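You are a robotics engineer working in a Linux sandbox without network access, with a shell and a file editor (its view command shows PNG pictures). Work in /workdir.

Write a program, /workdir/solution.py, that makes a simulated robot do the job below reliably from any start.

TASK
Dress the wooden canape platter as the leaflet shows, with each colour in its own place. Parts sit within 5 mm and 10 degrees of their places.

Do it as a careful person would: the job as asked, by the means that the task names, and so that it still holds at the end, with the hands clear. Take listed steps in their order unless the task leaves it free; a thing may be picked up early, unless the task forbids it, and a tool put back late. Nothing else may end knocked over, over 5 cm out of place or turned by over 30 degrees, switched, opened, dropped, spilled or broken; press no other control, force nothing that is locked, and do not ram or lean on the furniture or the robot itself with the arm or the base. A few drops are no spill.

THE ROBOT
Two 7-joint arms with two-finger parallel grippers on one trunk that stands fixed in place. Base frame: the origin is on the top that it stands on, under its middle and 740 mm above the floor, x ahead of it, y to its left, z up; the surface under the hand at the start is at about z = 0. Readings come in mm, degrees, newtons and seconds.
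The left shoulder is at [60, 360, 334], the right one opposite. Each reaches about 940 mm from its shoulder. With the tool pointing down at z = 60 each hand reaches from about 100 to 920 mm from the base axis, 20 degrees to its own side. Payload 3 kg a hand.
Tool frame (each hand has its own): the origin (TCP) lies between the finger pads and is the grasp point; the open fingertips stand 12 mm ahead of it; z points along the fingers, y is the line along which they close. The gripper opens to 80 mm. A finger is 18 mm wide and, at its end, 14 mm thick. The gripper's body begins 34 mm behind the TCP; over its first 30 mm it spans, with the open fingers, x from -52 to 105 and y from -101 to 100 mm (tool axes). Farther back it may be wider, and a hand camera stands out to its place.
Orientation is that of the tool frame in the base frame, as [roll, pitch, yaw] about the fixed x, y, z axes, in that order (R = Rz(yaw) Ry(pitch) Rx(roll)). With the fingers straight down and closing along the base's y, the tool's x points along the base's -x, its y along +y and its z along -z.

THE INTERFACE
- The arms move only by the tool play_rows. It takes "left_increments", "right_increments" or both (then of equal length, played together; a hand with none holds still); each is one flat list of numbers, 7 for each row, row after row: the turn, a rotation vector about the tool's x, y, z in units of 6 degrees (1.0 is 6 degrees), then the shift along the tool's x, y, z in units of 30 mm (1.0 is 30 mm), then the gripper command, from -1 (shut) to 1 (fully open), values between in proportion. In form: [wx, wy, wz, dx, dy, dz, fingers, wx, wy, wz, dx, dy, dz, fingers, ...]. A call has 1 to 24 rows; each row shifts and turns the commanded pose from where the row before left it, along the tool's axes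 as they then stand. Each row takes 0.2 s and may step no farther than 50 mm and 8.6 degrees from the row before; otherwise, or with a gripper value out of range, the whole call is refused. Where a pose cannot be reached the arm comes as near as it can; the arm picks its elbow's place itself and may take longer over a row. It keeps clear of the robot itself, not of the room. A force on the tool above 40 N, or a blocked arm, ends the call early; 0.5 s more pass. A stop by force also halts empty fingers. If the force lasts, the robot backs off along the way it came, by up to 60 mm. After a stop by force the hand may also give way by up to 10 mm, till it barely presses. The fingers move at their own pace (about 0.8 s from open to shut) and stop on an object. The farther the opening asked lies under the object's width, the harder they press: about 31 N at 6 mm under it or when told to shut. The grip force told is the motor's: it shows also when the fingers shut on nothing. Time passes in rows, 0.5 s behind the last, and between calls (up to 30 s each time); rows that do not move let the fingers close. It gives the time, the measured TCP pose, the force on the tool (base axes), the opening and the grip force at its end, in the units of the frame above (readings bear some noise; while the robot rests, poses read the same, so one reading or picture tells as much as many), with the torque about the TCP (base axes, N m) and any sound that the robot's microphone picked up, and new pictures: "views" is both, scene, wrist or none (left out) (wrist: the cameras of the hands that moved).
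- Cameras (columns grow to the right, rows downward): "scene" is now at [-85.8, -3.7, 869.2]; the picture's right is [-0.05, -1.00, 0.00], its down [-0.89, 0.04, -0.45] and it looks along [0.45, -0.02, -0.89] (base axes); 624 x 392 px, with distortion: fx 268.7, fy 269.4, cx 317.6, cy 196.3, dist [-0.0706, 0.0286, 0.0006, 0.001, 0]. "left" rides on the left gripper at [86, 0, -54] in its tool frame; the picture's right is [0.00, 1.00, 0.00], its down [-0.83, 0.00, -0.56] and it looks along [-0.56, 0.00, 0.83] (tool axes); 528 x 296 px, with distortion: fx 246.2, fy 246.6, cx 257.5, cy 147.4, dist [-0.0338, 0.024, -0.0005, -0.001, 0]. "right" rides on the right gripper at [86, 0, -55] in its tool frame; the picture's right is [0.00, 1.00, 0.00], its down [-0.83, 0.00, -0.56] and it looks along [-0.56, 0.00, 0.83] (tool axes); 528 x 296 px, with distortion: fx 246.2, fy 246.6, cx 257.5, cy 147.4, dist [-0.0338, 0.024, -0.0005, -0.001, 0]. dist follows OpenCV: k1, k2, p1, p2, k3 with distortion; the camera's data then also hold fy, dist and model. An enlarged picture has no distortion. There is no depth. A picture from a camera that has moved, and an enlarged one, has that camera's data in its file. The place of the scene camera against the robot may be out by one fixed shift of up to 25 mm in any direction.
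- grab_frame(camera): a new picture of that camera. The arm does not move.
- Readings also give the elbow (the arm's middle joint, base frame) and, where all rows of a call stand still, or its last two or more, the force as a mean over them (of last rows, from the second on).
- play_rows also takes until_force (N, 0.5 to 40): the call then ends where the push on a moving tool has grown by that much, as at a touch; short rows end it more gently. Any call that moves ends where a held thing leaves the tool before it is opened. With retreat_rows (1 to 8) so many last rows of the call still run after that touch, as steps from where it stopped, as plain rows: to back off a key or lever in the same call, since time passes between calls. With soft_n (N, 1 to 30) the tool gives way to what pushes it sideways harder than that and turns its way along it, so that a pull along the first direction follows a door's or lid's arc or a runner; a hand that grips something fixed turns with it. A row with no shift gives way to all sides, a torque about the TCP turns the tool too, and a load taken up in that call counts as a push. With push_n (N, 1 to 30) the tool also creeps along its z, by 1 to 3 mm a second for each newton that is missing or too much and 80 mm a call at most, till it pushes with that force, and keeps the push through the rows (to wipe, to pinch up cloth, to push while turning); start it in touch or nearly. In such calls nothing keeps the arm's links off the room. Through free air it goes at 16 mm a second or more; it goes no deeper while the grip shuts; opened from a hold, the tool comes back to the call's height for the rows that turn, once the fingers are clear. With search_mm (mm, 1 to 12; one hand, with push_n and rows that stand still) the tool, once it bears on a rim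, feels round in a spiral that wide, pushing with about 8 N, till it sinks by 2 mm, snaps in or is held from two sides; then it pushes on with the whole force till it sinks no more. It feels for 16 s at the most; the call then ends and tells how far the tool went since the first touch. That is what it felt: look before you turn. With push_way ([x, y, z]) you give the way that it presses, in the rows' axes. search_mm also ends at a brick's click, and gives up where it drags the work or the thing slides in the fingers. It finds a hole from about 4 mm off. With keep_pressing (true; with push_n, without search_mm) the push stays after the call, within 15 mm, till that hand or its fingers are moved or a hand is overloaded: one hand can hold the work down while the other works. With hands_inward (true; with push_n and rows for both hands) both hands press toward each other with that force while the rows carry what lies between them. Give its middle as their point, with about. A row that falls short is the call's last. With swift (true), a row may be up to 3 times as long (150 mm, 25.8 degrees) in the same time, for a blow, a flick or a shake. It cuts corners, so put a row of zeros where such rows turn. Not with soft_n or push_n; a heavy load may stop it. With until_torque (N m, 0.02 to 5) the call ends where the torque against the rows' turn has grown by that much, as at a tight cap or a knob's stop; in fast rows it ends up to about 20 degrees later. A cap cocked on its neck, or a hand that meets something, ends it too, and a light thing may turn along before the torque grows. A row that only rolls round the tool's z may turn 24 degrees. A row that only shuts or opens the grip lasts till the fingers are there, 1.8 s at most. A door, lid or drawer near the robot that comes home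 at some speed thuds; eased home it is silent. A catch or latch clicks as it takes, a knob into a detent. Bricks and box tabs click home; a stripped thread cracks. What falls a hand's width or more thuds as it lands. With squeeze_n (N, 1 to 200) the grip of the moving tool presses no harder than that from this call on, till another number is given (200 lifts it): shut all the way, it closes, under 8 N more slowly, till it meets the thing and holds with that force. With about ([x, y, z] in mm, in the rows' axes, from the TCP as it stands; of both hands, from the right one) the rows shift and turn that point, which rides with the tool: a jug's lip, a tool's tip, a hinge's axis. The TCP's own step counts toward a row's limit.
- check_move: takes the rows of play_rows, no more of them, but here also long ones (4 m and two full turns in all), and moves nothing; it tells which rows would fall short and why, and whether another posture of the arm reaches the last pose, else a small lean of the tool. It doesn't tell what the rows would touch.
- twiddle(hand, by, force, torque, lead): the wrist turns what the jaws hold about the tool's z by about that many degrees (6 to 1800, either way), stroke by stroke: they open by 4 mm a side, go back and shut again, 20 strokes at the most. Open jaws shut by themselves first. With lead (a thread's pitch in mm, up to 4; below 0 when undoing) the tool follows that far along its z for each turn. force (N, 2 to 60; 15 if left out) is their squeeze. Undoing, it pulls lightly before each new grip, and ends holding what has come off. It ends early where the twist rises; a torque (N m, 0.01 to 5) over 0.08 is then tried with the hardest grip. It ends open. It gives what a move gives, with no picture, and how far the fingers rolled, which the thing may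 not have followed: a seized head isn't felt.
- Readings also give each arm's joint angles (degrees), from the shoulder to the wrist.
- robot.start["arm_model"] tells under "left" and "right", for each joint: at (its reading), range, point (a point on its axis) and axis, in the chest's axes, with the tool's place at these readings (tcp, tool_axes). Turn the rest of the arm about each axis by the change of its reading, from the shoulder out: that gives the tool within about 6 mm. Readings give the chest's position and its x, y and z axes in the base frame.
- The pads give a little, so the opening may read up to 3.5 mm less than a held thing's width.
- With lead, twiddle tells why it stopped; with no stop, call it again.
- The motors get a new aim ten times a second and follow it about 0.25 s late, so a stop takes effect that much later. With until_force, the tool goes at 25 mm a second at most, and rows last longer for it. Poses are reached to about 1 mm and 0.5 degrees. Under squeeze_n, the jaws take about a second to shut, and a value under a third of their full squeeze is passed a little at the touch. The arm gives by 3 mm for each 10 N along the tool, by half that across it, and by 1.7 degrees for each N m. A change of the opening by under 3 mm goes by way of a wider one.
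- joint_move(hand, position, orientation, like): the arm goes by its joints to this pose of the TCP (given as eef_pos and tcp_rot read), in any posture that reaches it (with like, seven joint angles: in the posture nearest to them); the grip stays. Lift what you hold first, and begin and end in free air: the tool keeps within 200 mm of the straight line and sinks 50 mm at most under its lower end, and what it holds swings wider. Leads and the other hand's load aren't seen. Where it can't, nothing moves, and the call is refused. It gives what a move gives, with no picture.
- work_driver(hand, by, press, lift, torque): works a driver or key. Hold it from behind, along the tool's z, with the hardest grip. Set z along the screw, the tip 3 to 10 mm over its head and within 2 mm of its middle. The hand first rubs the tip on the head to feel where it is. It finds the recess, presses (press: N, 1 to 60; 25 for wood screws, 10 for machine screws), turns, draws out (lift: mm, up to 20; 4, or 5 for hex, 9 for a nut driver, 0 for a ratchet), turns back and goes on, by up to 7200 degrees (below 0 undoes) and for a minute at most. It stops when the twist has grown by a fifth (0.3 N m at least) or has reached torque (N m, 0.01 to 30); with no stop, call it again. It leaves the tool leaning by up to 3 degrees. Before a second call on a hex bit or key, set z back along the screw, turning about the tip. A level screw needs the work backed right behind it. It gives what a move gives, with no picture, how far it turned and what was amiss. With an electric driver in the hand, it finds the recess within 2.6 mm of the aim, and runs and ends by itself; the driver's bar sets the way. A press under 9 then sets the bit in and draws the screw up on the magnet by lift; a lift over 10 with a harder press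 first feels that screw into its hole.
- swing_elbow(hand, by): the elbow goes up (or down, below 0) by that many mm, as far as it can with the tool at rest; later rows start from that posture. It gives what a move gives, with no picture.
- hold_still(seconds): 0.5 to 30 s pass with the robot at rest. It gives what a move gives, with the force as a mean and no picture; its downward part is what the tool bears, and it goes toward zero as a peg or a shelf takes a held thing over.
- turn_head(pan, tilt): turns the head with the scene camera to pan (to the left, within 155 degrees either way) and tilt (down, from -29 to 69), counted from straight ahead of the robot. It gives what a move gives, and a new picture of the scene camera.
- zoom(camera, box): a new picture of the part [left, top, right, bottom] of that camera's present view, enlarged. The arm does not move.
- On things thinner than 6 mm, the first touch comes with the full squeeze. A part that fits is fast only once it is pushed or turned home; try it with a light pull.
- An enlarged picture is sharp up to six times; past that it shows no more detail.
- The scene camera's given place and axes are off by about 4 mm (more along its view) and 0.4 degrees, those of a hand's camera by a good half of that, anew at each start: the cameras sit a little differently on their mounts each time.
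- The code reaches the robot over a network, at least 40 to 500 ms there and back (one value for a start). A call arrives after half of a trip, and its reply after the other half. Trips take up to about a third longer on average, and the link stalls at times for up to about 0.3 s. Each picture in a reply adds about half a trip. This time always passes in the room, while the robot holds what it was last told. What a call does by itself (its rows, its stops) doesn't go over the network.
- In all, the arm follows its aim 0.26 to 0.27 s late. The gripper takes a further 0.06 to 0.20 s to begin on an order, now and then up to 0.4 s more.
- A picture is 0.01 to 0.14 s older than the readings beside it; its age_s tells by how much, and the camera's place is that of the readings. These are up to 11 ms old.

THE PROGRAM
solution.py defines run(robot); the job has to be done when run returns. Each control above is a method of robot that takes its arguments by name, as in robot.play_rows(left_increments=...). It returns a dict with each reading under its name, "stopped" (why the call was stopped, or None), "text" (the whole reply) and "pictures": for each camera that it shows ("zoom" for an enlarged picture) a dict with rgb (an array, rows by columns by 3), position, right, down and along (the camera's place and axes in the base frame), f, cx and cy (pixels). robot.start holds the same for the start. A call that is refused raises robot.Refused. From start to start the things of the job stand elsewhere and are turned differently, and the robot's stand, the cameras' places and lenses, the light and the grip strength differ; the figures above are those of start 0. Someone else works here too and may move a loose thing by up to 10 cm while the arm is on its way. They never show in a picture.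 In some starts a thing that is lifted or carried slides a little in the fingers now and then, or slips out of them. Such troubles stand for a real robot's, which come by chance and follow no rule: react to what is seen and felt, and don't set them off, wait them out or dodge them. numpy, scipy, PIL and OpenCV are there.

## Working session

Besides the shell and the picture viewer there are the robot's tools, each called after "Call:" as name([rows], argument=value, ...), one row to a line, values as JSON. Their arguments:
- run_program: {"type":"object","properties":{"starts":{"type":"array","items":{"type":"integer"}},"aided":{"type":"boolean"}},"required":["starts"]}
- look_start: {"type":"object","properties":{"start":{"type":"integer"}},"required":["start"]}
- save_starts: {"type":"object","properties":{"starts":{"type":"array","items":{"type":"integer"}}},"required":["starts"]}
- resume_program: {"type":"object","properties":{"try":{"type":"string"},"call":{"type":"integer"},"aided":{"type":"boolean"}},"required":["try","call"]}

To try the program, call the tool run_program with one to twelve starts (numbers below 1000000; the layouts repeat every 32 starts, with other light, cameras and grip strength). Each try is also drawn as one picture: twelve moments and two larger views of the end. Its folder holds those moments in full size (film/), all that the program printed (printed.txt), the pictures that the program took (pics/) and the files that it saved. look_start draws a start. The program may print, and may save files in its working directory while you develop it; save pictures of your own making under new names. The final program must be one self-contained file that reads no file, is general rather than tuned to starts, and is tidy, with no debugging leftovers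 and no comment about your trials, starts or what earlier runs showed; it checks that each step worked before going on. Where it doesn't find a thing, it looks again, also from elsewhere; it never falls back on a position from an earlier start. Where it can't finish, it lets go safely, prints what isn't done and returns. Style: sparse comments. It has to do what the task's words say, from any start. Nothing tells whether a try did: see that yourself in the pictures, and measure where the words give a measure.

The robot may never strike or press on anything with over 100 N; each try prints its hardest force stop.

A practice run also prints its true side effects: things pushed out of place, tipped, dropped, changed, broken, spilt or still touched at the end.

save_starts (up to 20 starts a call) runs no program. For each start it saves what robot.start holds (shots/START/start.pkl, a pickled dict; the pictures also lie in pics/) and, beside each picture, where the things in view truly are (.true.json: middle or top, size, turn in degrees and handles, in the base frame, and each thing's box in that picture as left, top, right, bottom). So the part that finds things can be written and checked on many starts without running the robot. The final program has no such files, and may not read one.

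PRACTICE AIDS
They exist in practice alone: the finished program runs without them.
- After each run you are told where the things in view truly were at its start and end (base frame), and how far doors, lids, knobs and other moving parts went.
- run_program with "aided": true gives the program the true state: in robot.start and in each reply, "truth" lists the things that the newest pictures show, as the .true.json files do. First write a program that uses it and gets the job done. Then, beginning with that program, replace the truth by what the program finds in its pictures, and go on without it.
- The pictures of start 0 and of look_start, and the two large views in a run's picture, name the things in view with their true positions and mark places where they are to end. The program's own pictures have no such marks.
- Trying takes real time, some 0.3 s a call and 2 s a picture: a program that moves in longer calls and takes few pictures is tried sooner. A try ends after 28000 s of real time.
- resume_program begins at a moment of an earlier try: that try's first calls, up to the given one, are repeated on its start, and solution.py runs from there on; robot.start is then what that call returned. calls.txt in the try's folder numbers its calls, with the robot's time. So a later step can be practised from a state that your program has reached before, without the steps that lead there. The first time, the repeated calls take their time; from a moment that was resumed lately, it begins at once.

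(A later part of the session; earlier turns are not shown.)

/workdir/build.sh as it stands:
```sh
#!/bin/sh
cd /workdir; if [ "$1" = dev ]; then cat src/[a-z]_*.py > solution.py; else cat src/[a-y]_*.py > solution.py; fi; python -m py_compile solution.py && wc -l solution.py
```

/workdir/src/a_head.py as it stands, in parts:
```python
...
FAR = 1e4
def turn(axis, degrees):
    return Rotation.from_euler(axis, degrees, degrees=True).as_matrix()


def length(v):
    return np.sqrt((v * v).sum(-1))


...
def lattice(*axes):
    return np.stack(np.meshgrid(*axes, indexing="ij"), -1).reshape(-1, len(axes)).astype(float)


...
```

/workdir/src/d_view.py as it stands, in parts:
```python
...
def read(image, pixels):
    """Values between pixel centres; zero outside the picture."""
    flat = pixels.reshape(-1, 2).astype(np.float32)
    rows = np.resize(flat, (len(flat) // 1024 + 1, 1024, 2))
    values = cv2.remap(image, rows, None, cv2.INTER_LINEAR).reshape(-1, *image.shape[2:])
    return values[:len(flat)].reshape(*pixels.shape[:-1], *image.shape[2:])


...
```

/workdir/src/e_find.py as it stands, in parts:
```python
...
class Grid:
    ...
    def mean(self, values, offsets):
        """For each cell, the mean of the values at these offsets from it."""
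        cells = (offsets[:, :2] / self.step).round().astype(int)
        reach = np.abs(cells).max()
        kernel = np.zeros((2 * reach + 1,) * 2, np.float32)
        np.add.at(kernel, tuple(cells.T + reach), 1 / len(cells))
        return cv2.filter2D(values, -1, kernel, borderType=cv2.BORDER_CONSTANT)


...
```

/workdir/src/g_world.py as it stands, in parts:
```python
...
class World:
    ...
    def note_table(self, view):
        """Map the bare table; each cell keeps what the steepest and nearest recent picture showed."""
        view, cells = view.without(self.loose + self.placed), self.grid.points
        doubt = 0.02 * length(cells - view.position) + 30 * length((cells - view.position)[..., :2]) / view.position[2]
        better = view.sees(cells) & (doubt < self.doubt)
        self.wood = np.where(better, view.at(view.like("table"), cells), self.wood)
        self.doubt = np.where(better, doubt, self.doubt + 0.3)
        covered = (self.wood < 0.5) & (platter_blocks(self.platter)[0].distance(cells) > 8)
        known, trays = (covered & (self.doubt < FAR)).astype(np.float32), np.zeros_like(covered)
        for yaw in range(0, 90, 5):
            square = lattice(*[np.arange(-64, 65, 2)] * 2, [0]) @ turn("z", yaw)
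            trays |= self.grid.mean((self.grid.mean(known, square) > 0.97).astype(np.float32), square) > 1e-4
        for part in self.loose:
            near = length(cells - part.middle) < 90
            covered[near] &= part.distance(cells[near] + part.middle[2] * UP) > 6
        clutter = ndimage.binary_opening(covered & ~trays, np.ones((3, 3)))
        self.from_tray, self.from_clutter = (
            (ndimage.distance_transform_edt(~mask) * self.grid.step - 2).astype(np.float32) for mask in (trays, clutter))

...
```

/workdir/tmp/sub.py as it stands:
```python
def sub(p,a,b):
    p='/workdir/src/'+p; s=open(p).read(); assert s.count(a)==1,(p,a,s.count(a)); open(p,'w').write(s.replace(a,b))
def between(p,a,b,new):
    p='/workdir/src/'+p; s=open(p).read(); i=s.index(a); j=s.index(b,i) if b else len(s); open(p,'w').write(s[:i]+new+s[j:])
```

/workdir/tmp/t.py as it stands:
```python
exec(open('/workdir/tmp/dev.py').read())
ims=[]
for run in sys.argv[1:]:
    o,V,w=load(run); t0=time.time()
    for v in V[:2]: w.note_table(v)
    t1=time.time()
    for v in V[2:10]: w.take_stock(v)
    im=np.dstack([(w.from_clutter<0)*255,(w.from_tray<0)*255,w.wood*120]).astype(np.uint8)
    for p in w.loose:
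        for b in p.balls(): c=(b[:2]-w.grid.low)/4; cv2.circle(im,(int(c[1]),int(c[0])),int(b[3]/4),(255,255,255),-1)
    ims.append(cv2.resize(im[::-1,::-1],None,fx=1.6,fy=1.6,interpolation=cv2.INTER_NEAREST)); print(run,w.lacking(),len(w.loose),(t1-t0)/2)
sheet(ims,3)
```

View /workdir/tmp/g.png

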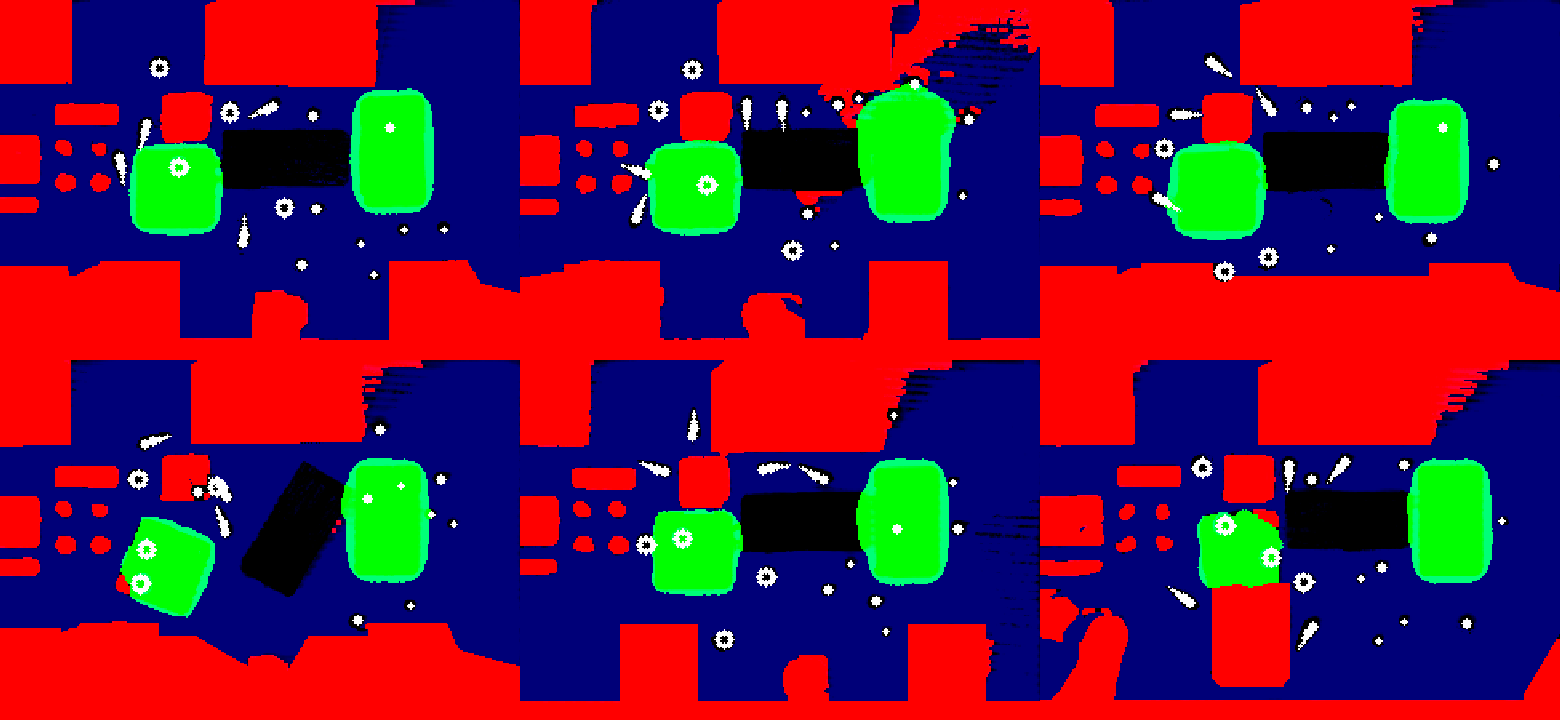

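```bash
cd /workdir; python - <<'E'
exec(open('tmp/sub.py').read())
between('g_world.py','        known, trays = ','        for part in self.loose:\n            near = length(cells','''        known, trays = self.doubt < FAR, np.zeros_like(covered)
        for yaw in range(0, 90, 5):
            square = lattice(*[np.arange(-64, 65, 2)] * 2, [0]) @ turn("z", yaw)
            fits = (self.grid.mean(known & ~covered, square) < 0.012) & (self.grid.mean(known, square) > 0.7)
            trays |= self.grid.mean(fits, square) > 1e-4
''')
sub('e_find.py','cv2.filter2D(values, -1,','cv2.filter2D(values.astype(np.float32), -1,')
E
python tmp/t.py 012_start0 012_start2 012_start5 012_start7 010_start1 010_start14 >/dev/null; ./build.sh dev
```

```text
1593 solution.py
```

View /workdir/tmp/g.png

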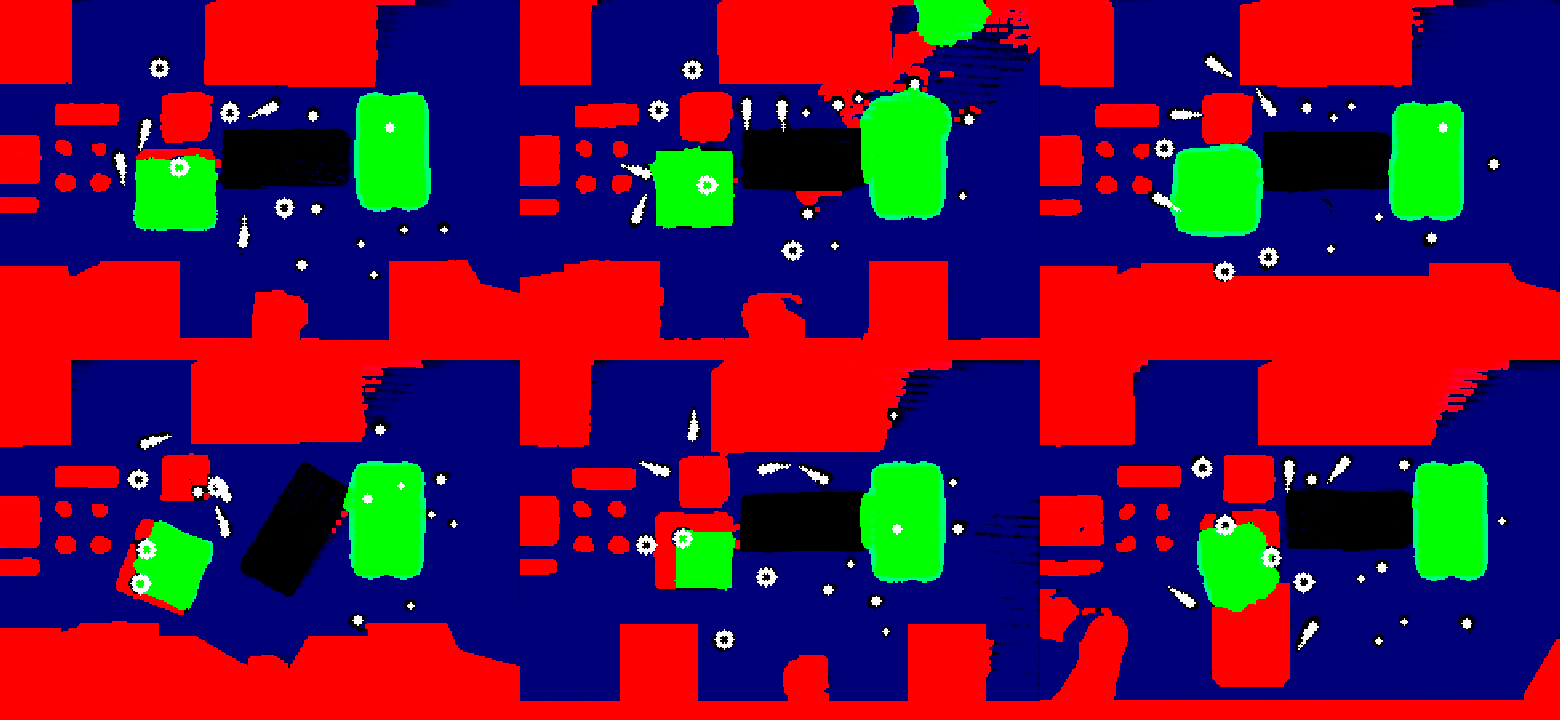

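```bash
cd /workdir; wc -l src/*.py; cat src/a_head.py src/b_things.py src/c_arm.py
```

```text
   68 src/a_head.py
  122 src/b_things.py
   92 src/c_arm.py
  168 src/d_view.py
  144 src/e_find.py
  105 src/f_parts.py
  112 src/g_world.py
  126 src/h_plan.py
  136 src/h_q_grasp.py
  113 src/i_hand.py
  116 src/j_job.py
  217 src/k_work.py
   74 src/z_dev.py
 1593 total
"""Dress the canape platter as its leaflet shows. Units: mm, degrees, newtons; base frame."""
from contextlib import suppress
from copy import copy
from dataclasses import dataclass, field, replace

import cv2
import numpy as np
from scipy import ndimage
from scipy.sparse.csgraph import dijkstra
from scipy.spatial.transform import Rotation

UP = np.array([0.0, 0.0, 1.0])
DOWN = np.diag([-1.0, 1.0, -1.0])
FAR = 1e4


def turn(axis, degrees):
    return Rotation.from_euler(axis, degrees, degrees=True).as_matrix()


def length(v):
    return np.sqrt((v * v).sum(-1))


def unit(v):
    return v / np.maximum(length(v), 1e-9)[..., None]


def heading(degrees):
    return np.array([np.cos(np.radians(degrees)), np.sin(np.radians(degrees)), 0.0])


def angle(a, b):
    return np.degrees(np.arccos(np.clip(a @ b, -1, 1)))


def swing(a, b):
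    """The shortest turn that takes the direction a to b."""
    axis = np.cross(a, b if abs(a @ b) < 1 - 1e-10 else [0.6, 0.8, 0])
    return Rotation.from_rotvec(unit(axis) * angle(a, b), degrees=True).as_matrix()


def ring(count):
    angles = np.arange(count) * 2 * np.pi / count
    return np.stack([np.cos(angles), np.sin(angles), 0 * angles], 1)


def lattice(*axes):
    return np.stack(np.meshgrid(*axes, indexing="ij"), -1).reshape(-1, len(axes)).astype(float)


def balls(xs, ys, zs, radius):
    centres = lattice(xs, ys, zs)
    return np.c_[centres, np.full(len(centres), radius)]


def carried(points, p, R):
    """Where points of the tool lie at each of its poses."""
    return np.einsum("nij,kj->nki", R, points) + p[:, None]


def ramp(value, low, high):
    return np.clip((value - low) / (high - low), 0, 1)


def outside(excess):
    """Signed distance to a box, from the excess over each of its pairs of faces."""
    return length(np.maximum(excess, 0)) + np.minimum(excess.max(-1), 0)


# ---------------------------------------------------------------- the things

SHAPE = {"tart": "tart", "beetroot": "cup", "cucumber": "cup", "mozzarella": "ball", "tomato": "ball",
         "salmon": "cone", "avocado": "cone"}

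# Rows of (height, radius) from foot to top.
PROFILE = {
    "tart": np.array([(0, 19.1), (14.5, 24.6)]),
    "cup": np.array([(0, 14.4), (21, 14.4)]),
    "ball": np.array([(10.5 - 11.3 * np.cos(a), 11.3 * np.sin(a)) for a in np.linspace(0.42, 3.0, 8)]),
    "cone": np.array([(0, 2.6), (67, 15.6), (80, 12), (90, 1)]),
}

# The platter's own frame: x along it, y toward its ridge.
COLUMNS = (-108, -36, 36, 108)
RECESS, HOLE, DECK, RIDGE = -30, 44, 20, 48

# The leaflet's steps in their order: the row, the height of the parts' feet, and what goes in each column.
STEPS = [(RECESS, 15, ("tart", "tart", "tart", "tart")),
         (RECESS, 19, ("beetroot", "cucumber", "beetroot", "cucumber")),
         (RECESS, 36, ("mozzarella", "tomato", "mozzarella", "tomato")),
         (HOLE, 22, ("salmon", "avocado", "avocado", "salmon"))]


def on_platter(platter, local):
    return np.asarray(local, float) @ turn("z", platter[2]).T + [platter[0], platter[1], 0]


@dataclass(eq=False)
class Part:
    kind: str
    foot: np.ndarray
    axis: np.ndarray = field(default_factory=UP.copy)
    score: float = 0.0
    seen_from: float = FAR

    @property
    def shape(self):
        return SHAPE[self.kind]

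    @property
    def profile(self):
        return PROFILE[self.shape]

    @property
    def middle(self):
        return self.foot + self.axis * self.profile[-1, 0] / 2

    @property
    def width(self):
        return 2 * self.profile[:, 1].max()

    @property
    def lying(self):
        return self.axis[2] < 0.8

    @property
    def bottom(self):
        heights, radii = self.profile.T
        return (self.foot[2] + heights * self.axis[2] - radii * length(self.axis[:2])).min()

    def moved(self, R, shift):
        return replace(self, foot=R @ self.foot + shift, axis=R @ self.axis)

    def distance(self, points):
        heights, radii = self.profile.T
        along = (points - self.foot) @ self.axis
        across = length(points - self.foot - along[..., None] * self.axis)
        ends = np.maximum(heights[0] - along, along - heights[-1])
        return outside(np.stack([across - np.interp(along, heights, radii), ends], -1))

    def balls(self):
        """The part's bulk as rows of (x, y, z, radius)."""
        if self.shape == "tart":
            local = np.c_[17 * ring(8) + [0, 0, 8], np.full(8, 8)]
        elif self.shape == "cone":
            local = np.array([(0, 0, h, 2.6 + 0.19 * h) for h in (3, 11, 21, 34, 50, 70)])
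        else:
            local = np.array([(0, 0, 11, self.width / 2)])
        return np.c_[local[:, :3] @ swing(UP, self.axis).T + self.foot, local[:, 3]]


@dataclass(eq=False)
class Slot:
    kind: str
    local: tuple
    filled: bool = False


class Block:
    """The space between pairs of faces; the columns of axes are their normals."""

    def __init__(self, low, high, origin=(0, 0, 0), axes=np.eye(3)):
        self.low, self.high, self.origin, self.axes = np.array(low), np.array(high), np.array(origin), axes

    def distance(self, points):
        local = (points - self.origin) @ self.axes
        return outside(np.maximum(self.low - local, local - self.high))


class Column:
    def __init__(self, x, y, radius, top):
        self.at, self.radius, self.top = np.array([x, y]), radius, top

    def distance(self, points):
        return outside(np.stack([length(points[..., :2] - self.at) - self.radius, points[..., 2] - self.top], -1))


LEAFLET_HALF, LEAFLET_SLOPE = 211, np.array([np.sin(np.radians(25)), 0, np.cos(np.radians(25))])


def leaflet_block(leaflet):
    """A leaflet with its supports; leaflet is (x, y, yaw) of the middle of its foot."""
    faces = np.stack([np.cross([0, 1, 0], LEAFLET_SLOPE), [0, 1, 0], UP], 1)
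    return Block([0, -LEAFLET_HALF, -FAR], [FAR, LEAFLET_HALF, 270], [*leaflet[:2], 0], turn("z", leaflet[2]) @ faces)


def platter_blocks(platter):
    place = [*platter[:2], 0], turn("z", platter[2])
    return [Block([-150, -70, -FAR], [150, 70, DECK], *place), Block([-140, 26, -FAR], [140, 62, RIDGE], *place)]

# ---------------------------------------------------------------- the arm's shape and reach

# The gripper without its fingers, as balls (x, y, z, radius) in the tool frame.
PALM = np.vstack([
    balls([-10, 10], np.linspace(-91, 91, 13), [-45], 11),
    balls([0], np.linspace(-80, 80, 7), [-62, -95], 27),
    balls([-20, 20], [-40, 0, 40], [-60], 13),
    balls([-43], [-10, 10], [-53, -75], 11),
    balls([91], [-5, 5], [-58], 14), balls([83], [0], [-65], 17), balls([55], [0], [-78], 12),
    balls([0], [-75, 75], [-128], 27),
    balls([0], [0], [-130, -165], 46),
])


def fingers(opening):
    one = np.vstack([balls([-5.5, 0, 5.5], [3.5, 11], [8.5, 2, -4], 3.6),
                     balls([-5.5, 5.5], [16], [-13], 5), balls([-6, 6], [21.5], [-21, -29], 5.5),
                     balls([-6, 6], [12], [-29], 5.5)])
    one[:, 1] += opening / 2
    return np.vstack([one, one * [1, -1, 1, 1]])


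class Arm:
    """Kinematics of one arm for many postures at once; joint angles in degrees."""

    def __init__(self, start, name):
        model, chest = start["arm_model"][name], np.array(start["chest position"])
        self.name, self.at = name, np.array(model["at"])
        self.low, self.high = np.array(model["range"]).T
        self.points, self.axes = np.array(model["point"]) + chest, unit(np.array(model["axis"]))
        self.tcp, self.tool = np.array(model["tcp"]) + chest, np.array(model["tool_axes"]).T
        self.cross = np.array([np.cross(np.eye(3), a) for a in self.axes])
        shoulder, _, upper, elbow, wrist, _, flange = self.points
        a, self.side = self.axes, np.sign(shoulder[1])
        fore, plate = a[4] * np.sign((wrist - elbow) @ a[4]), -self.side * a[5]
        links = [(1, shoulder + s * a[1], 62) for s in (-68, 0, 68)]
        links += [(2, shoulder + s * (upper - shoulder), 64) for s in (0.3, 0.55, 0.8)]
        links += [(3, elbow + s * a[3], 60) for s in (-55, 0, 55)]
        links += [(4, wrist - s * fore, 60) for s in (350, 300, 240, 180)]
        links += [(4, wrist - s * fore + t * plate, 50) for s, t in ((120, 65), (60, 80), (0, 80))]
        links += [(5, wrist, 56), (5, flange - 100 * self.tool[:, 2], 50), (5, flange - 145 * self.tool[:, 2], 48)]
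        self.link = np.array([k for k, _, _ in links])
        self.centres = np.array([c for _, c, _ in links])
        self.radii = np.array([r for _, _, r in links], float)

    def chain(self, q):
        """Rotation and shift of every link, from where it lay at the model's reading."""
        angle = np.radians(np.atleast_2d(q) - self.at)[:, :, None, None]
        own = np.eye(3) + np.sin(angle) * self.cross + (1 - np.cos(angle)) * (self.cross @ self.cross)
        R, t = np.empty_like(own), np.empty(own.shape[:3])
        last_R, last_t = np.eye(3), np.zeros(3)
        for k, point in enumerate(self.points):
            R[:, k] = last_R @ own[:, k]
            t[:, k] = last_t + last_R @ point - R[:, k] @ point
            last_R, last_t = R[:, k], t[:, k]
        return R, t

    def pose(self, q):
        R, t = self.chain(q)
        return R[:, 6] @ self.tcp + t[:, 6], R[:, 6] @ self.tool

    def body(self, q):
        R, t = self.chain(q)
        return np.einsum("nkij,kj->nki", R[:, self.link], self.centres) + t[:, self.link]

    def own_room(self, body, hand, radii):
        """How far the hand's balls and the wrist stay from the links above them."""
        def gap(centres, sizes, count):
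            apart = length(centres[:, :, None] - body[:, None, :count]) - sizes[:, None] - self.radii[:count]
            return apart.min((1, 2))
        return np.minimum(gap(hand, radii, 13), gap(body[:, 13:], self.radii[13:], 6))

    def solve(self, p, R, q, rounds=30, ease=0.0):
        """Postures near q for the tool poses (p, R), and which of them reach theirs."""
        q = np.array(q, float)
        for i in range(rounds + 1):
            links, shifts = self.chain(q)
            tcp = links[:, 6] @ self.tcp + shifts[:, 6]
            miss = Rotation.from_matrix(R @ (links[:, 6] @ self.tool).transpose(0, 2, 1)).as_rotvec()
            error = np.c_[(p - tcp) / 300, miss]
            if i == rounds:
                return q, np.abs(error).max(1) < 0.003
            axes = np.einsum("nkij,kj->nki", links, self.axes)
            points = np.einsum("nkij,kj->nki", links, self.points) + shifts
            J = np.concatenate([np.cross(axes, tcp[:, None] - points) / 300, axes], 2).transpose(0, 2, 1)
            push = np.exp((self.low - q) / 15) - np.exp((q - self.high) / 15)
            push = push * (ease if i < rounds - 5 else 0.0)
            wanted = (error - np.einsum("nij,nj->ni", J, push))[:, :, None]
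            step = push + np.einsum("nij,ni->nj", J, np.linalg.solve(J @ J.transpose(0, 2, 1) + 1e-3 * np.eye(6), wanted)[:, :, 0])
            step *= np.minimum(1, 0.5 / np.maximum(np.abs(step).max(1, keepdims=True), 1e-9))
            q = np.clip(q + np.degrees(step), self.low, self.high)
```

```bash
cd /workdir; cat src/d_view.py src/e_find.py
```

```text
# ---------------------------------------------------------------- pictures

def tints(rgb):
    """Red less green, green less blue, and brightness; shade changes the first two little."""
    r, g, b = np.moveaxis(rgb.astype(np.float32), -1, 0)
    return np.stack([r - g, g - b, (r + g + b) / 3], -1)


def table_tint(rgb, guess=None):
    colours = cv2.blur(tints(rgb), (3, 3)).reshape(-1, 3)
    a, b, light = colours.T
    usable = (light > 65) & (light < 190)
    if guess is None:
        warm = usable & (a > 5) & (b > 0.8 * a) & (a + b > np.percentile((a + b)[usable], 55))
        guess = np.median(colours[warm], 0)
    near = usable & (np.hypot(a - guess[0], b - guess[1]) < 8)
    return np.median(colours[near], 0) if near.mean() > 0.05 else guess


# Colours as they differ from the table's: hue, its tolerance, and the least and greatest strength.
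COLOUR = {"tart": (60, 28, 16, FAR), "avocado": (124, 16, 28, FAR), "cucumber": (160, 22, 20, FAR),
          "salmon": (-4, 17, 27, 66), "tomato": (-10, 16, 62, FAR), "beetroot": (-56, 34, 38, FAR),
          "mozzarella": (218, 24, 10, 28), "table": (0, FAR, 0, 10)}


def likeness(kind, colour):
    """How well each colour fits a kind of thing, from 0 to 1."""
    hue, tolerance, least, most = COLOUR[kind]
    a, b, light = np.moveaxis(colour, -1, 0)
    strength, off = np.hypot(a, b), np.abs((np.degrees(np.arctan2(b, a)) - hue + 180) % 360 - 180)
    like = ramp(off, tolerance + 4, tolerance - 4) * ramp(strength, 1.12 * most, 0.88 * most)
    like *= ramp(strength, 0.8 * least - 1, 1.2 * least)
    return like * ramp(light, 35, 55) if kind in ("table", "mozzarella", "salmon") else like


def read(image, pixels):
    """Values between pixel centres; zero outside the picture."""
    flat = pixels.reshape(-1, 2).astype(np.float32)
    rows = np.resize(flat, (len(flat) // 1024 + 1, 1024, 2))
    values = cv2.remap(image, rows, None, cv2.INTER_LINEAR).reshape(-1, *image.shape[2:])
    return values[:len(flat)].reshape(*pixels.shape[:-1], *image.shape[2:])


class View:
    """A hand camera's picture. tool and mount are (position, axes): of the tool, and of the camera on it."""

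    def __init__(self, picture, tool, opening, mount, tint):
        self.focal = np.array([picture["f"], picture.get("fy", picture["f"])])
        self.middle = np.array([picture["cx"], picture["cy"]])
        self.lens = picture.get("dist", np.zeros(5))
        self.tool, self.opening = tool, opening
        self.position, self.axes = tool[0] + tool[1] @ mount[0], tool[1] @ mount[1]
        self.tint = table_tint(picture["rgb"], tint)
        self.raw = cv2.GaussianBlur(tints(picture["rgb"]), (0, 0), 0.6)
        self.colour, light = self.raw.copy(), self.raw[..., 2:]
        self.colour[..., :2] -= self.tint[:2] * (1 - np.exp(-light / 25))
        self.colour[..., :2] *= 120 / (np.minimum(light, 110) + 30)
        self.open = np.ones(self.colour.shape[:2], np.float32)
        for finger in np.split(fingers(opening), 2):
            pad = finger[:, 2] > -6
            for piece in (finger[pad], finger[~pad | (np.abs(finger[:, 1]) > opening / 2 + 8)]):
                self.hide(np.c_[piece[:, :3] @ tool[1].T + tool[0], piece[:, 3]])
        self.unmasked = self.open.copy()

    def project(self, points):
        local = (points - self.position) @ self.axes
        depth = np.maximum(local[..., 2], 1e-3)
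        x, y = np.clip(local[..., 0] / depth, -20, 20), np.clip(local[..., 1] / depth, -20, 20)
        k1, k2, p1, p2, k3 = self.lens
        r = np.minimum(x * x + y * y, 1.7)
        grow = 1 + r * (k1 + r * (k2 + r * k3))
        bent = [x * grow + 2 * p1 * x * y + p2 * (r + 2 * x * x), y * grow + p1 * (r + 2 * y * y) + 2 * p2 * x * y]
        return np.stack(bent, -1) * self.focal + self.middle

    def hide(self, solid):
        """Mark what lies behind the hull of these balls as out of sight."""
        solid = solid[(solid[:, :3] - self.position) @ self.axes[:, 2] > 1.2 * solid[:, 3] + 20]
        if len(solid):
            ray = unit(solid[:, :3] - self.position)
            across = unit(np.cross(ray, self.axes[:, 0]))
            rims = ring(10)[:, :2] @ np.stack([across, np.cross(ray, across)], 1) * (solid[:, 3, None, None] + 1.5)
            pixels = self.project(solid[:, None, :3] + rims).reshape(-1, 2)
            cv2.fillConvexPoly(self.open, cv2.convexHull(pixels.round().astype(np.int32)), 0)

    def without(self, parts):
        view = copy(self)
        view.open = self.open.copy()
        for part in parts:
            view.hide(part.balls() + [0, 0, 0, 1])
        return view

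    def at(self, image, points):
        return read(image, self.project(points))

    def sees(self, points):
        return self.at(self.open, points) > 0.99

    def like(self, kind):
        light = self.colour[..., 2] / np.float32(self.tint[2])
        if kind == "dark":
            return ramp(light, 0.72, 0.55) * (1 - 0.5 * self.like("table"))
        if kind == "paper":
            return ramp(light, 0.9, 1.1) * (1 - self.like("table"))
        return likeness(kind, self.colour)


def find_edges(view, points, tangents, inward, span, kind):
    """Search across a model's outline for the picture's edge: its pixel, normal and strength.

    inward holds points on the side of the edge that has the colour of kind, or is the darker one.
    """
    pixels = view.project(points)
    normals = unit(view.project(points + 0.5 * tangents) - pixels)[:, ::-1] * [1, -1]
    normals *= np.sign(((pixels - view.project(inward)) * normals).sum(1))[:, None]
    steps = np.arange(-span - 3, span + 3.01, 0.5)
    lines = pixels[:, None] + steps[:, None] * normals[:, None]
    colour = read(view.colour, lines)
    slope = ndimage.gaussian_filter1d(read(view.raw, lines), 1.2, axis=1, order=1) * 2
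    if kind == "dark":
        strength = 60 * slope[..., 2] / (colour[..., 2] + 20)
    else:
        like, pale = likeness(kind, colour), kind == "mozzarella"
        if SHAPE[kind] == "cone":
            like = np.maximum(like, likeness("tart", colour))
        inner, outer = np.maximum(np.roll(like, 3, 1), np.roll(like, 5, 1)), np.roll(like, -4, 1)
        if kind == "tart":  # the glare of a tray fades pastry to the table's colour
            wood = likeness("table", colour)
            inner = np.maximum(inner, 0.6 * np.roll(wood, 4, 1) * (1 - np.roll(wood, -4, 1)))
        strength = length(slope * [1, 1, 1 if pale else 0.2]) * inner * (1 - (0.3 if pale else 0.9) * outer)
    strength *= read(view.open, lines) > 0.99
    peak = (strength * (1 - 0.4 * (steps / (span + 2)) ** 2))[:, 6:-6].argmax(1) + 6
    before, best, after = (strength[np.arange(len(peak)), peak + k] for k in (-1, 0, 1))
    shift = np.clip(0.5 * (before - after) / np.minimum(before + after - 2 * best, -1e-6), -1, 1)
    return pixels + (steps[peak] + 0.5 * shift)[:, None] * normals, normals, best


def fit_outline(views, outline, start, slack, spans):
    """Fit a model to edges. Gives its numbers and, for each view, the share of its outline that was met.

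    outline(numbers, view) lists pieces (points, tangents, inward points, kind), with zero tangents
    where the outline is not to be seen. slack is how far each number is expected to stray from start;
    spans are the widths of the search, in pixels.
    """
    start, slack = np.array(start, float), np.array(slack, float)
    x, each = np.zeros(len(start)), np.eye(len(start))

    def pieces(x):
        return [(k, *piece) for k, view in enumerate(views) for piece in outline(start + x * slack, view)]

    def misses(model):
        return ((np.concatenate([views[k].project(points) for k, points, *_ in model]) - pixels) * normals).sum(1)

    for span in spans:
        model = pieces(x)
        found = [(*find_edges(views[k], points, tangents, inward, span, kind), tangents.any(1),
                  views[k].sees(points), np.full(len(points), k)) for k, points, tangents, inward, kind in model]
        pixels, normals, strength, facing, seen, owner = (np.concatenate(column) for column in zip(*found))
        good = facing & seen & (strength > 2.5)
        miss = misses(model)
        slopes = np.stack([misses(pieces(x + 0.01 * way)) - miss for way in each], 1) / 0.01
        for soft in np.geomspace(span, 0.3 + 0.12 * span, 6):
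            weighted = slopes.T * good / (1 + (miss / soft) ** 2)
            step = -np.linalg.solve(weighted @ slopes + each, weighted @ miss + x)
            x, miss = x + step, miss + slopes @ step
    met, in_sight, whole = (np.bincount(owner, mask) for mask in (good & (np.abs(miss) < 0.65 * span), facing & seen, facing))
    return start + x * slack, met / np.maximum(in_sight, 0.3 * whole + 1)


# ---------------------------------------------------------------- finding the room and the platter

def pad_outline(shift, view):
    """The seams between the black pads and the white fingers, as seen by a camera that is out by shift."""
    seams = [np.linspace((8.75, s * (view.opening / 2 + 9.4), -3.5), (8.75, s * (view.opening / 2 + 9.4), 7.5), 10)
             for s in (-1, 1)]
    seams += [np.linspace((-6, s * (view.opening / 2 + 7.7), -6), (6, s * (view.opening / 2 + 7.7), -6), 10)
              for s in (-1, 1)]
    points, tangents = np.vstack(seams), np.repeat([(0, 0, 1), (1, 0, 0)], 20, 0)
    p, R = view.tool
    return [((points - shift) @ R.T + p, tangents @ R.T, (points * [1, 0.98, 1] - shift) @ R.T + p, "dark")]


def camera_mount(picture, tool, opening):
    """The camera's place on the tool: as stated, then corrected by where it sees the fingers."""
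    axes = np.stack([picture[k] for k in ("right", "down", "along")], 1)
    position, axes = (picture["position"] - tool[0]) @ tool[1], tool[1].T @ axes
    view = View(picture, tool, opening, (position, axes), None)
    view.open[:] = 1
    shift, (share,) = fit_outline([view], pad_outline, np.zeros(3), [5, 5, 5], [14, 8, 3, 2])
    return position + shift * (share > 0.7), axes


class Grid:
    """Cells of the table top."""

    def __init__(self, low, high, step):
        self.low, self.step = np.array(low[:2], float), step
        xs, ys = (np.arange(low[k], high[k], step) for k in (0, 1))
        self.points = lattice(xs, ys, [0]).reshape(len(xs), len(ys), 3)

    def look_up(self, values, points):
        return read(values, ((points[..., :2] - self.low) / self.step)[..., ::-1])

    def mean(self, values, offsets):
        """For each cell, the mean of the values at these offsets from it."""
        cells = (offsets[:, :2] / self.step).round().astype(int)
        reach = np.abs(cells).max()
        kernel = np.zeros((2 * reach + 1,) * 2, np.float32)
        np.add.at(kernel, tuple(cells.T + reach), 1 / len(cells))
        return cv2.filter2D(values.astype(np.float32), -1, kernel, borderType=cv2.BORDER_CONSTANT)


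def find_walls(views):
    """x of the wall behind the table and y of the wall to its right."""
    grid = Grid((100, -1500), (1100, 1000), 4)
    wood = np.max([v.at(v.like("table") * v.open, grid.points) for v in views], 0) > 0.5
    labels = ndimage.label(ndimage.binary_opening(wood, iterations=2))[0]
    wood = (np.bincount(labels.ravel())[labels] > 1500) & (labels > 0)
    return grid.points[wood.sum(1) > 20][-1, 0, 0], grid.points[:, wood.sum(0) > 30][0, 0, 1]


def leaflet_outline(leaflet, view):
    across = np.linspace(-195, 195, 16)[:, None] * [0, 1, 0]
    rising = np.linspace(10, 130, 8)[:, None] * LEAFLET_SLOPE
    points = np.vstack([across, rising + [0, LEAFLET_HALF, 0], rising - [0, LEAFLET_HALF, 0]])
    outward = np.repeat([(-1, 0, 0), (0, 1, 0), (0, -1, 0)], [16, 8, 8], 0)
    tangents = np.repeat([(0, 1, 0), LEAFLET_SLOPE], 16, 0)
    R, origin = turn("z", leaflet[2]), [leaflet[0], leaflet[1], 0]
    points, outward = points @ R.T + origin, outward @ R.T
    faces_away = ((view.position - points) * outward).sum(1) < 0
    faces_away[:16] = True
    return [(points, tangents @ R.T * faces_away[:, None], points + outward, "dark")]


def find_leaflets(views, back, right):
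    """The two leaflets that stand before the back wall, from right to left."""
    places = lattice(back - np.arange(160, 270, 6), right + np.arange(300, 1700, 6), [0])
    layers = [(v, v.like("table") * v.open, v.like("paper") * v.open) for v in views]
    yaws, scores = np.arange(-9, 10, 3), []
    for yaw in yaws:
        (points, _, out, _), = leaflet_outline((0, 0, yaw), views[0])
        inner, outer = (places[:, None] + points + k * (out - points) for k in (-5, 7))
        scores.append(np.max([v.at(paper, inner) * v.at(wood, outer) for v, wood, paper in layers], 0).mean(1))
    scores, leaflets = np.array(scores), []
    for _ in range(2):
        j, k = np.unravel_index(scores.argmax(), scores.shape)
        leaflets.append(fit_outline(views, leaflet_outline, [*places[k, :2], yaws[j]], [10, 10, 3], [4, 2, 2])[0])
        scores[:, np.abs(places[:, 1] - places[k, 1]) < 2.2 * LEAFLET_HALF] = 0
    return sorted(leaflets, key=lambda leaflet: leaflet[1])


def platter_outline(platter, view):
    """The ridge's holes and those upper edges that stand out against the table."""
    R = turn("z", platter[2])
    eye = (view.position - [platter[0], platter[1], 0]) @ R
    points = [[x, HOLE, RIDGE] + 8.3 * ring(10) for x in COLUMNS]
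    outward, shown = [ring(10)] * 4, [np.ones(10)] * 4
    ridge_hides_back = (eye[1] - 62) * (RIDGE - DECK) < -8 * (eye[2] - RIDGE)
    edges = [((-135, -70, DECK), (135, -70, DECK), 16, (0, -1, 0), True),
             ((-135, 70, DECK), (135, 70, DECK), 12, (0, 1, 0), not ridge_hides_back),
             ((-125, 62, RIDGE), (125, 62, RIDGE), 12, (0, 1, 0), ridge_hides_back)]
    edges += [((150 * s, -55, DECK), (150 * s, 10, DECK), 8, (s, 0, 0), True) for s in (-1, 1)]
    for first, last, count, normal, free in edges:
        points.append(np.linspace(first, last, count))
        outward.append(np.tile(normal, (count, 1)))
        shown.append(np.full(count, free and (eye - first) @ normal < 10))
    points, outward = on_platter(platter, np.vstack(points)), np.vstack(outward) @ R.T
    return [(points, np.cross(UP, outward) * np.concatenate(shown)[:, None], points - outward, "dark")]


def contrast(views, outline, yaw, places):
    """For each place, how well an outline that is dark inside shows there."""
    total = 0
    for view in views:
        (points, tangents, inward, _), = outline((*places.mean(0)[:2], yaw), view)
        points, inward = points[tangents.any(1)] - places.mean(0), (inward - points)[tangents.any(1)]
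        light = np.where(view.open > 0, view.colour[..., 2] + 10, np.float32(-FAR))
        inner, outer = (view.at(light, places[:, None] + points + k * inward) for k in (5, -5))
        total = total + (ramp(outer / np.maximum(inner, 1), 1.05, 1.5) * (inner > 5)).sum(1)
    return total


def platter_shows(view, platter):
    """Whether the picture has the platter's edges where they are expected."""
    (points, tangents, inward, _), = platter_outline(platter, view)
    inner, outer = (points + k * (inward - points) for k in (4, -4))
    seen = tangents.any(1) & view.sees(inner) & view.sees(outer)
    light = view.raw[..., 2] + 10
    return seen.sum() > 5 and ramp(view.at(light, outer[seen]) / view.at(light, inner[seen]), 1.05, 1.35).mean() > 0.55


def find_platter(views, low, high):
    """The platter's (x, y, yaw) within these bounds, and how well it fits."""
    grid = Grid(np.subtract(low, 180), np.add(high, 180), 4)
    dark, seen = np.sum([[v.at(layer, grid.points + 25 * UP) for layer in (v.like("dark") * v.open, v.open)] for v in views], 0)
    cells = lattice(np.arange(-168, 169, 4), np.arange(-88, 89, 4), [0])
    depth = Block([-150, -70, -FAR], [150, 70, FAR]).distance(cells)
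    allowed = ((grid.points[..., :2] >= low) & (grid.points[..., :2] <= high)).all(-1)
    blobs = []
    for yaw in range(0, 180, 4):
        inside, around = (grid.mean(dark / np.maximum(seen, 1), cells[mask] @ turn("z", yaw).T)
                          for mask in (depth < -2, depth > 6))
        score = (inside - 0.5 * around) * allowed
        blobs.append((score.max(), *grid.points.reshape(-1, 3)[score.argmax(), :2], yaw))
    _, x, y, rough = max(blobs)
    places = lattice(np.arange(-60, 61, 4), np.arange(-28, 29, 4), [0]) @ turn("z", rough).T + [x, y, 0]
    yaws = rough + lattice([-180, 0], np.arange(-10, 11, 2)).sum(1)
    scores = np.array([contrast(views, platter_outline, yaw, places) for yaw in yaws])
    j, k = np.unravel_index(scores.argmax(), scores.shape)
    platter, shares = fit_outline(views, platter_outline, [*places[k, :2], yaws[j]], [10, 10, 3], [5, 3, 2])
    return platter, shares.max()
```

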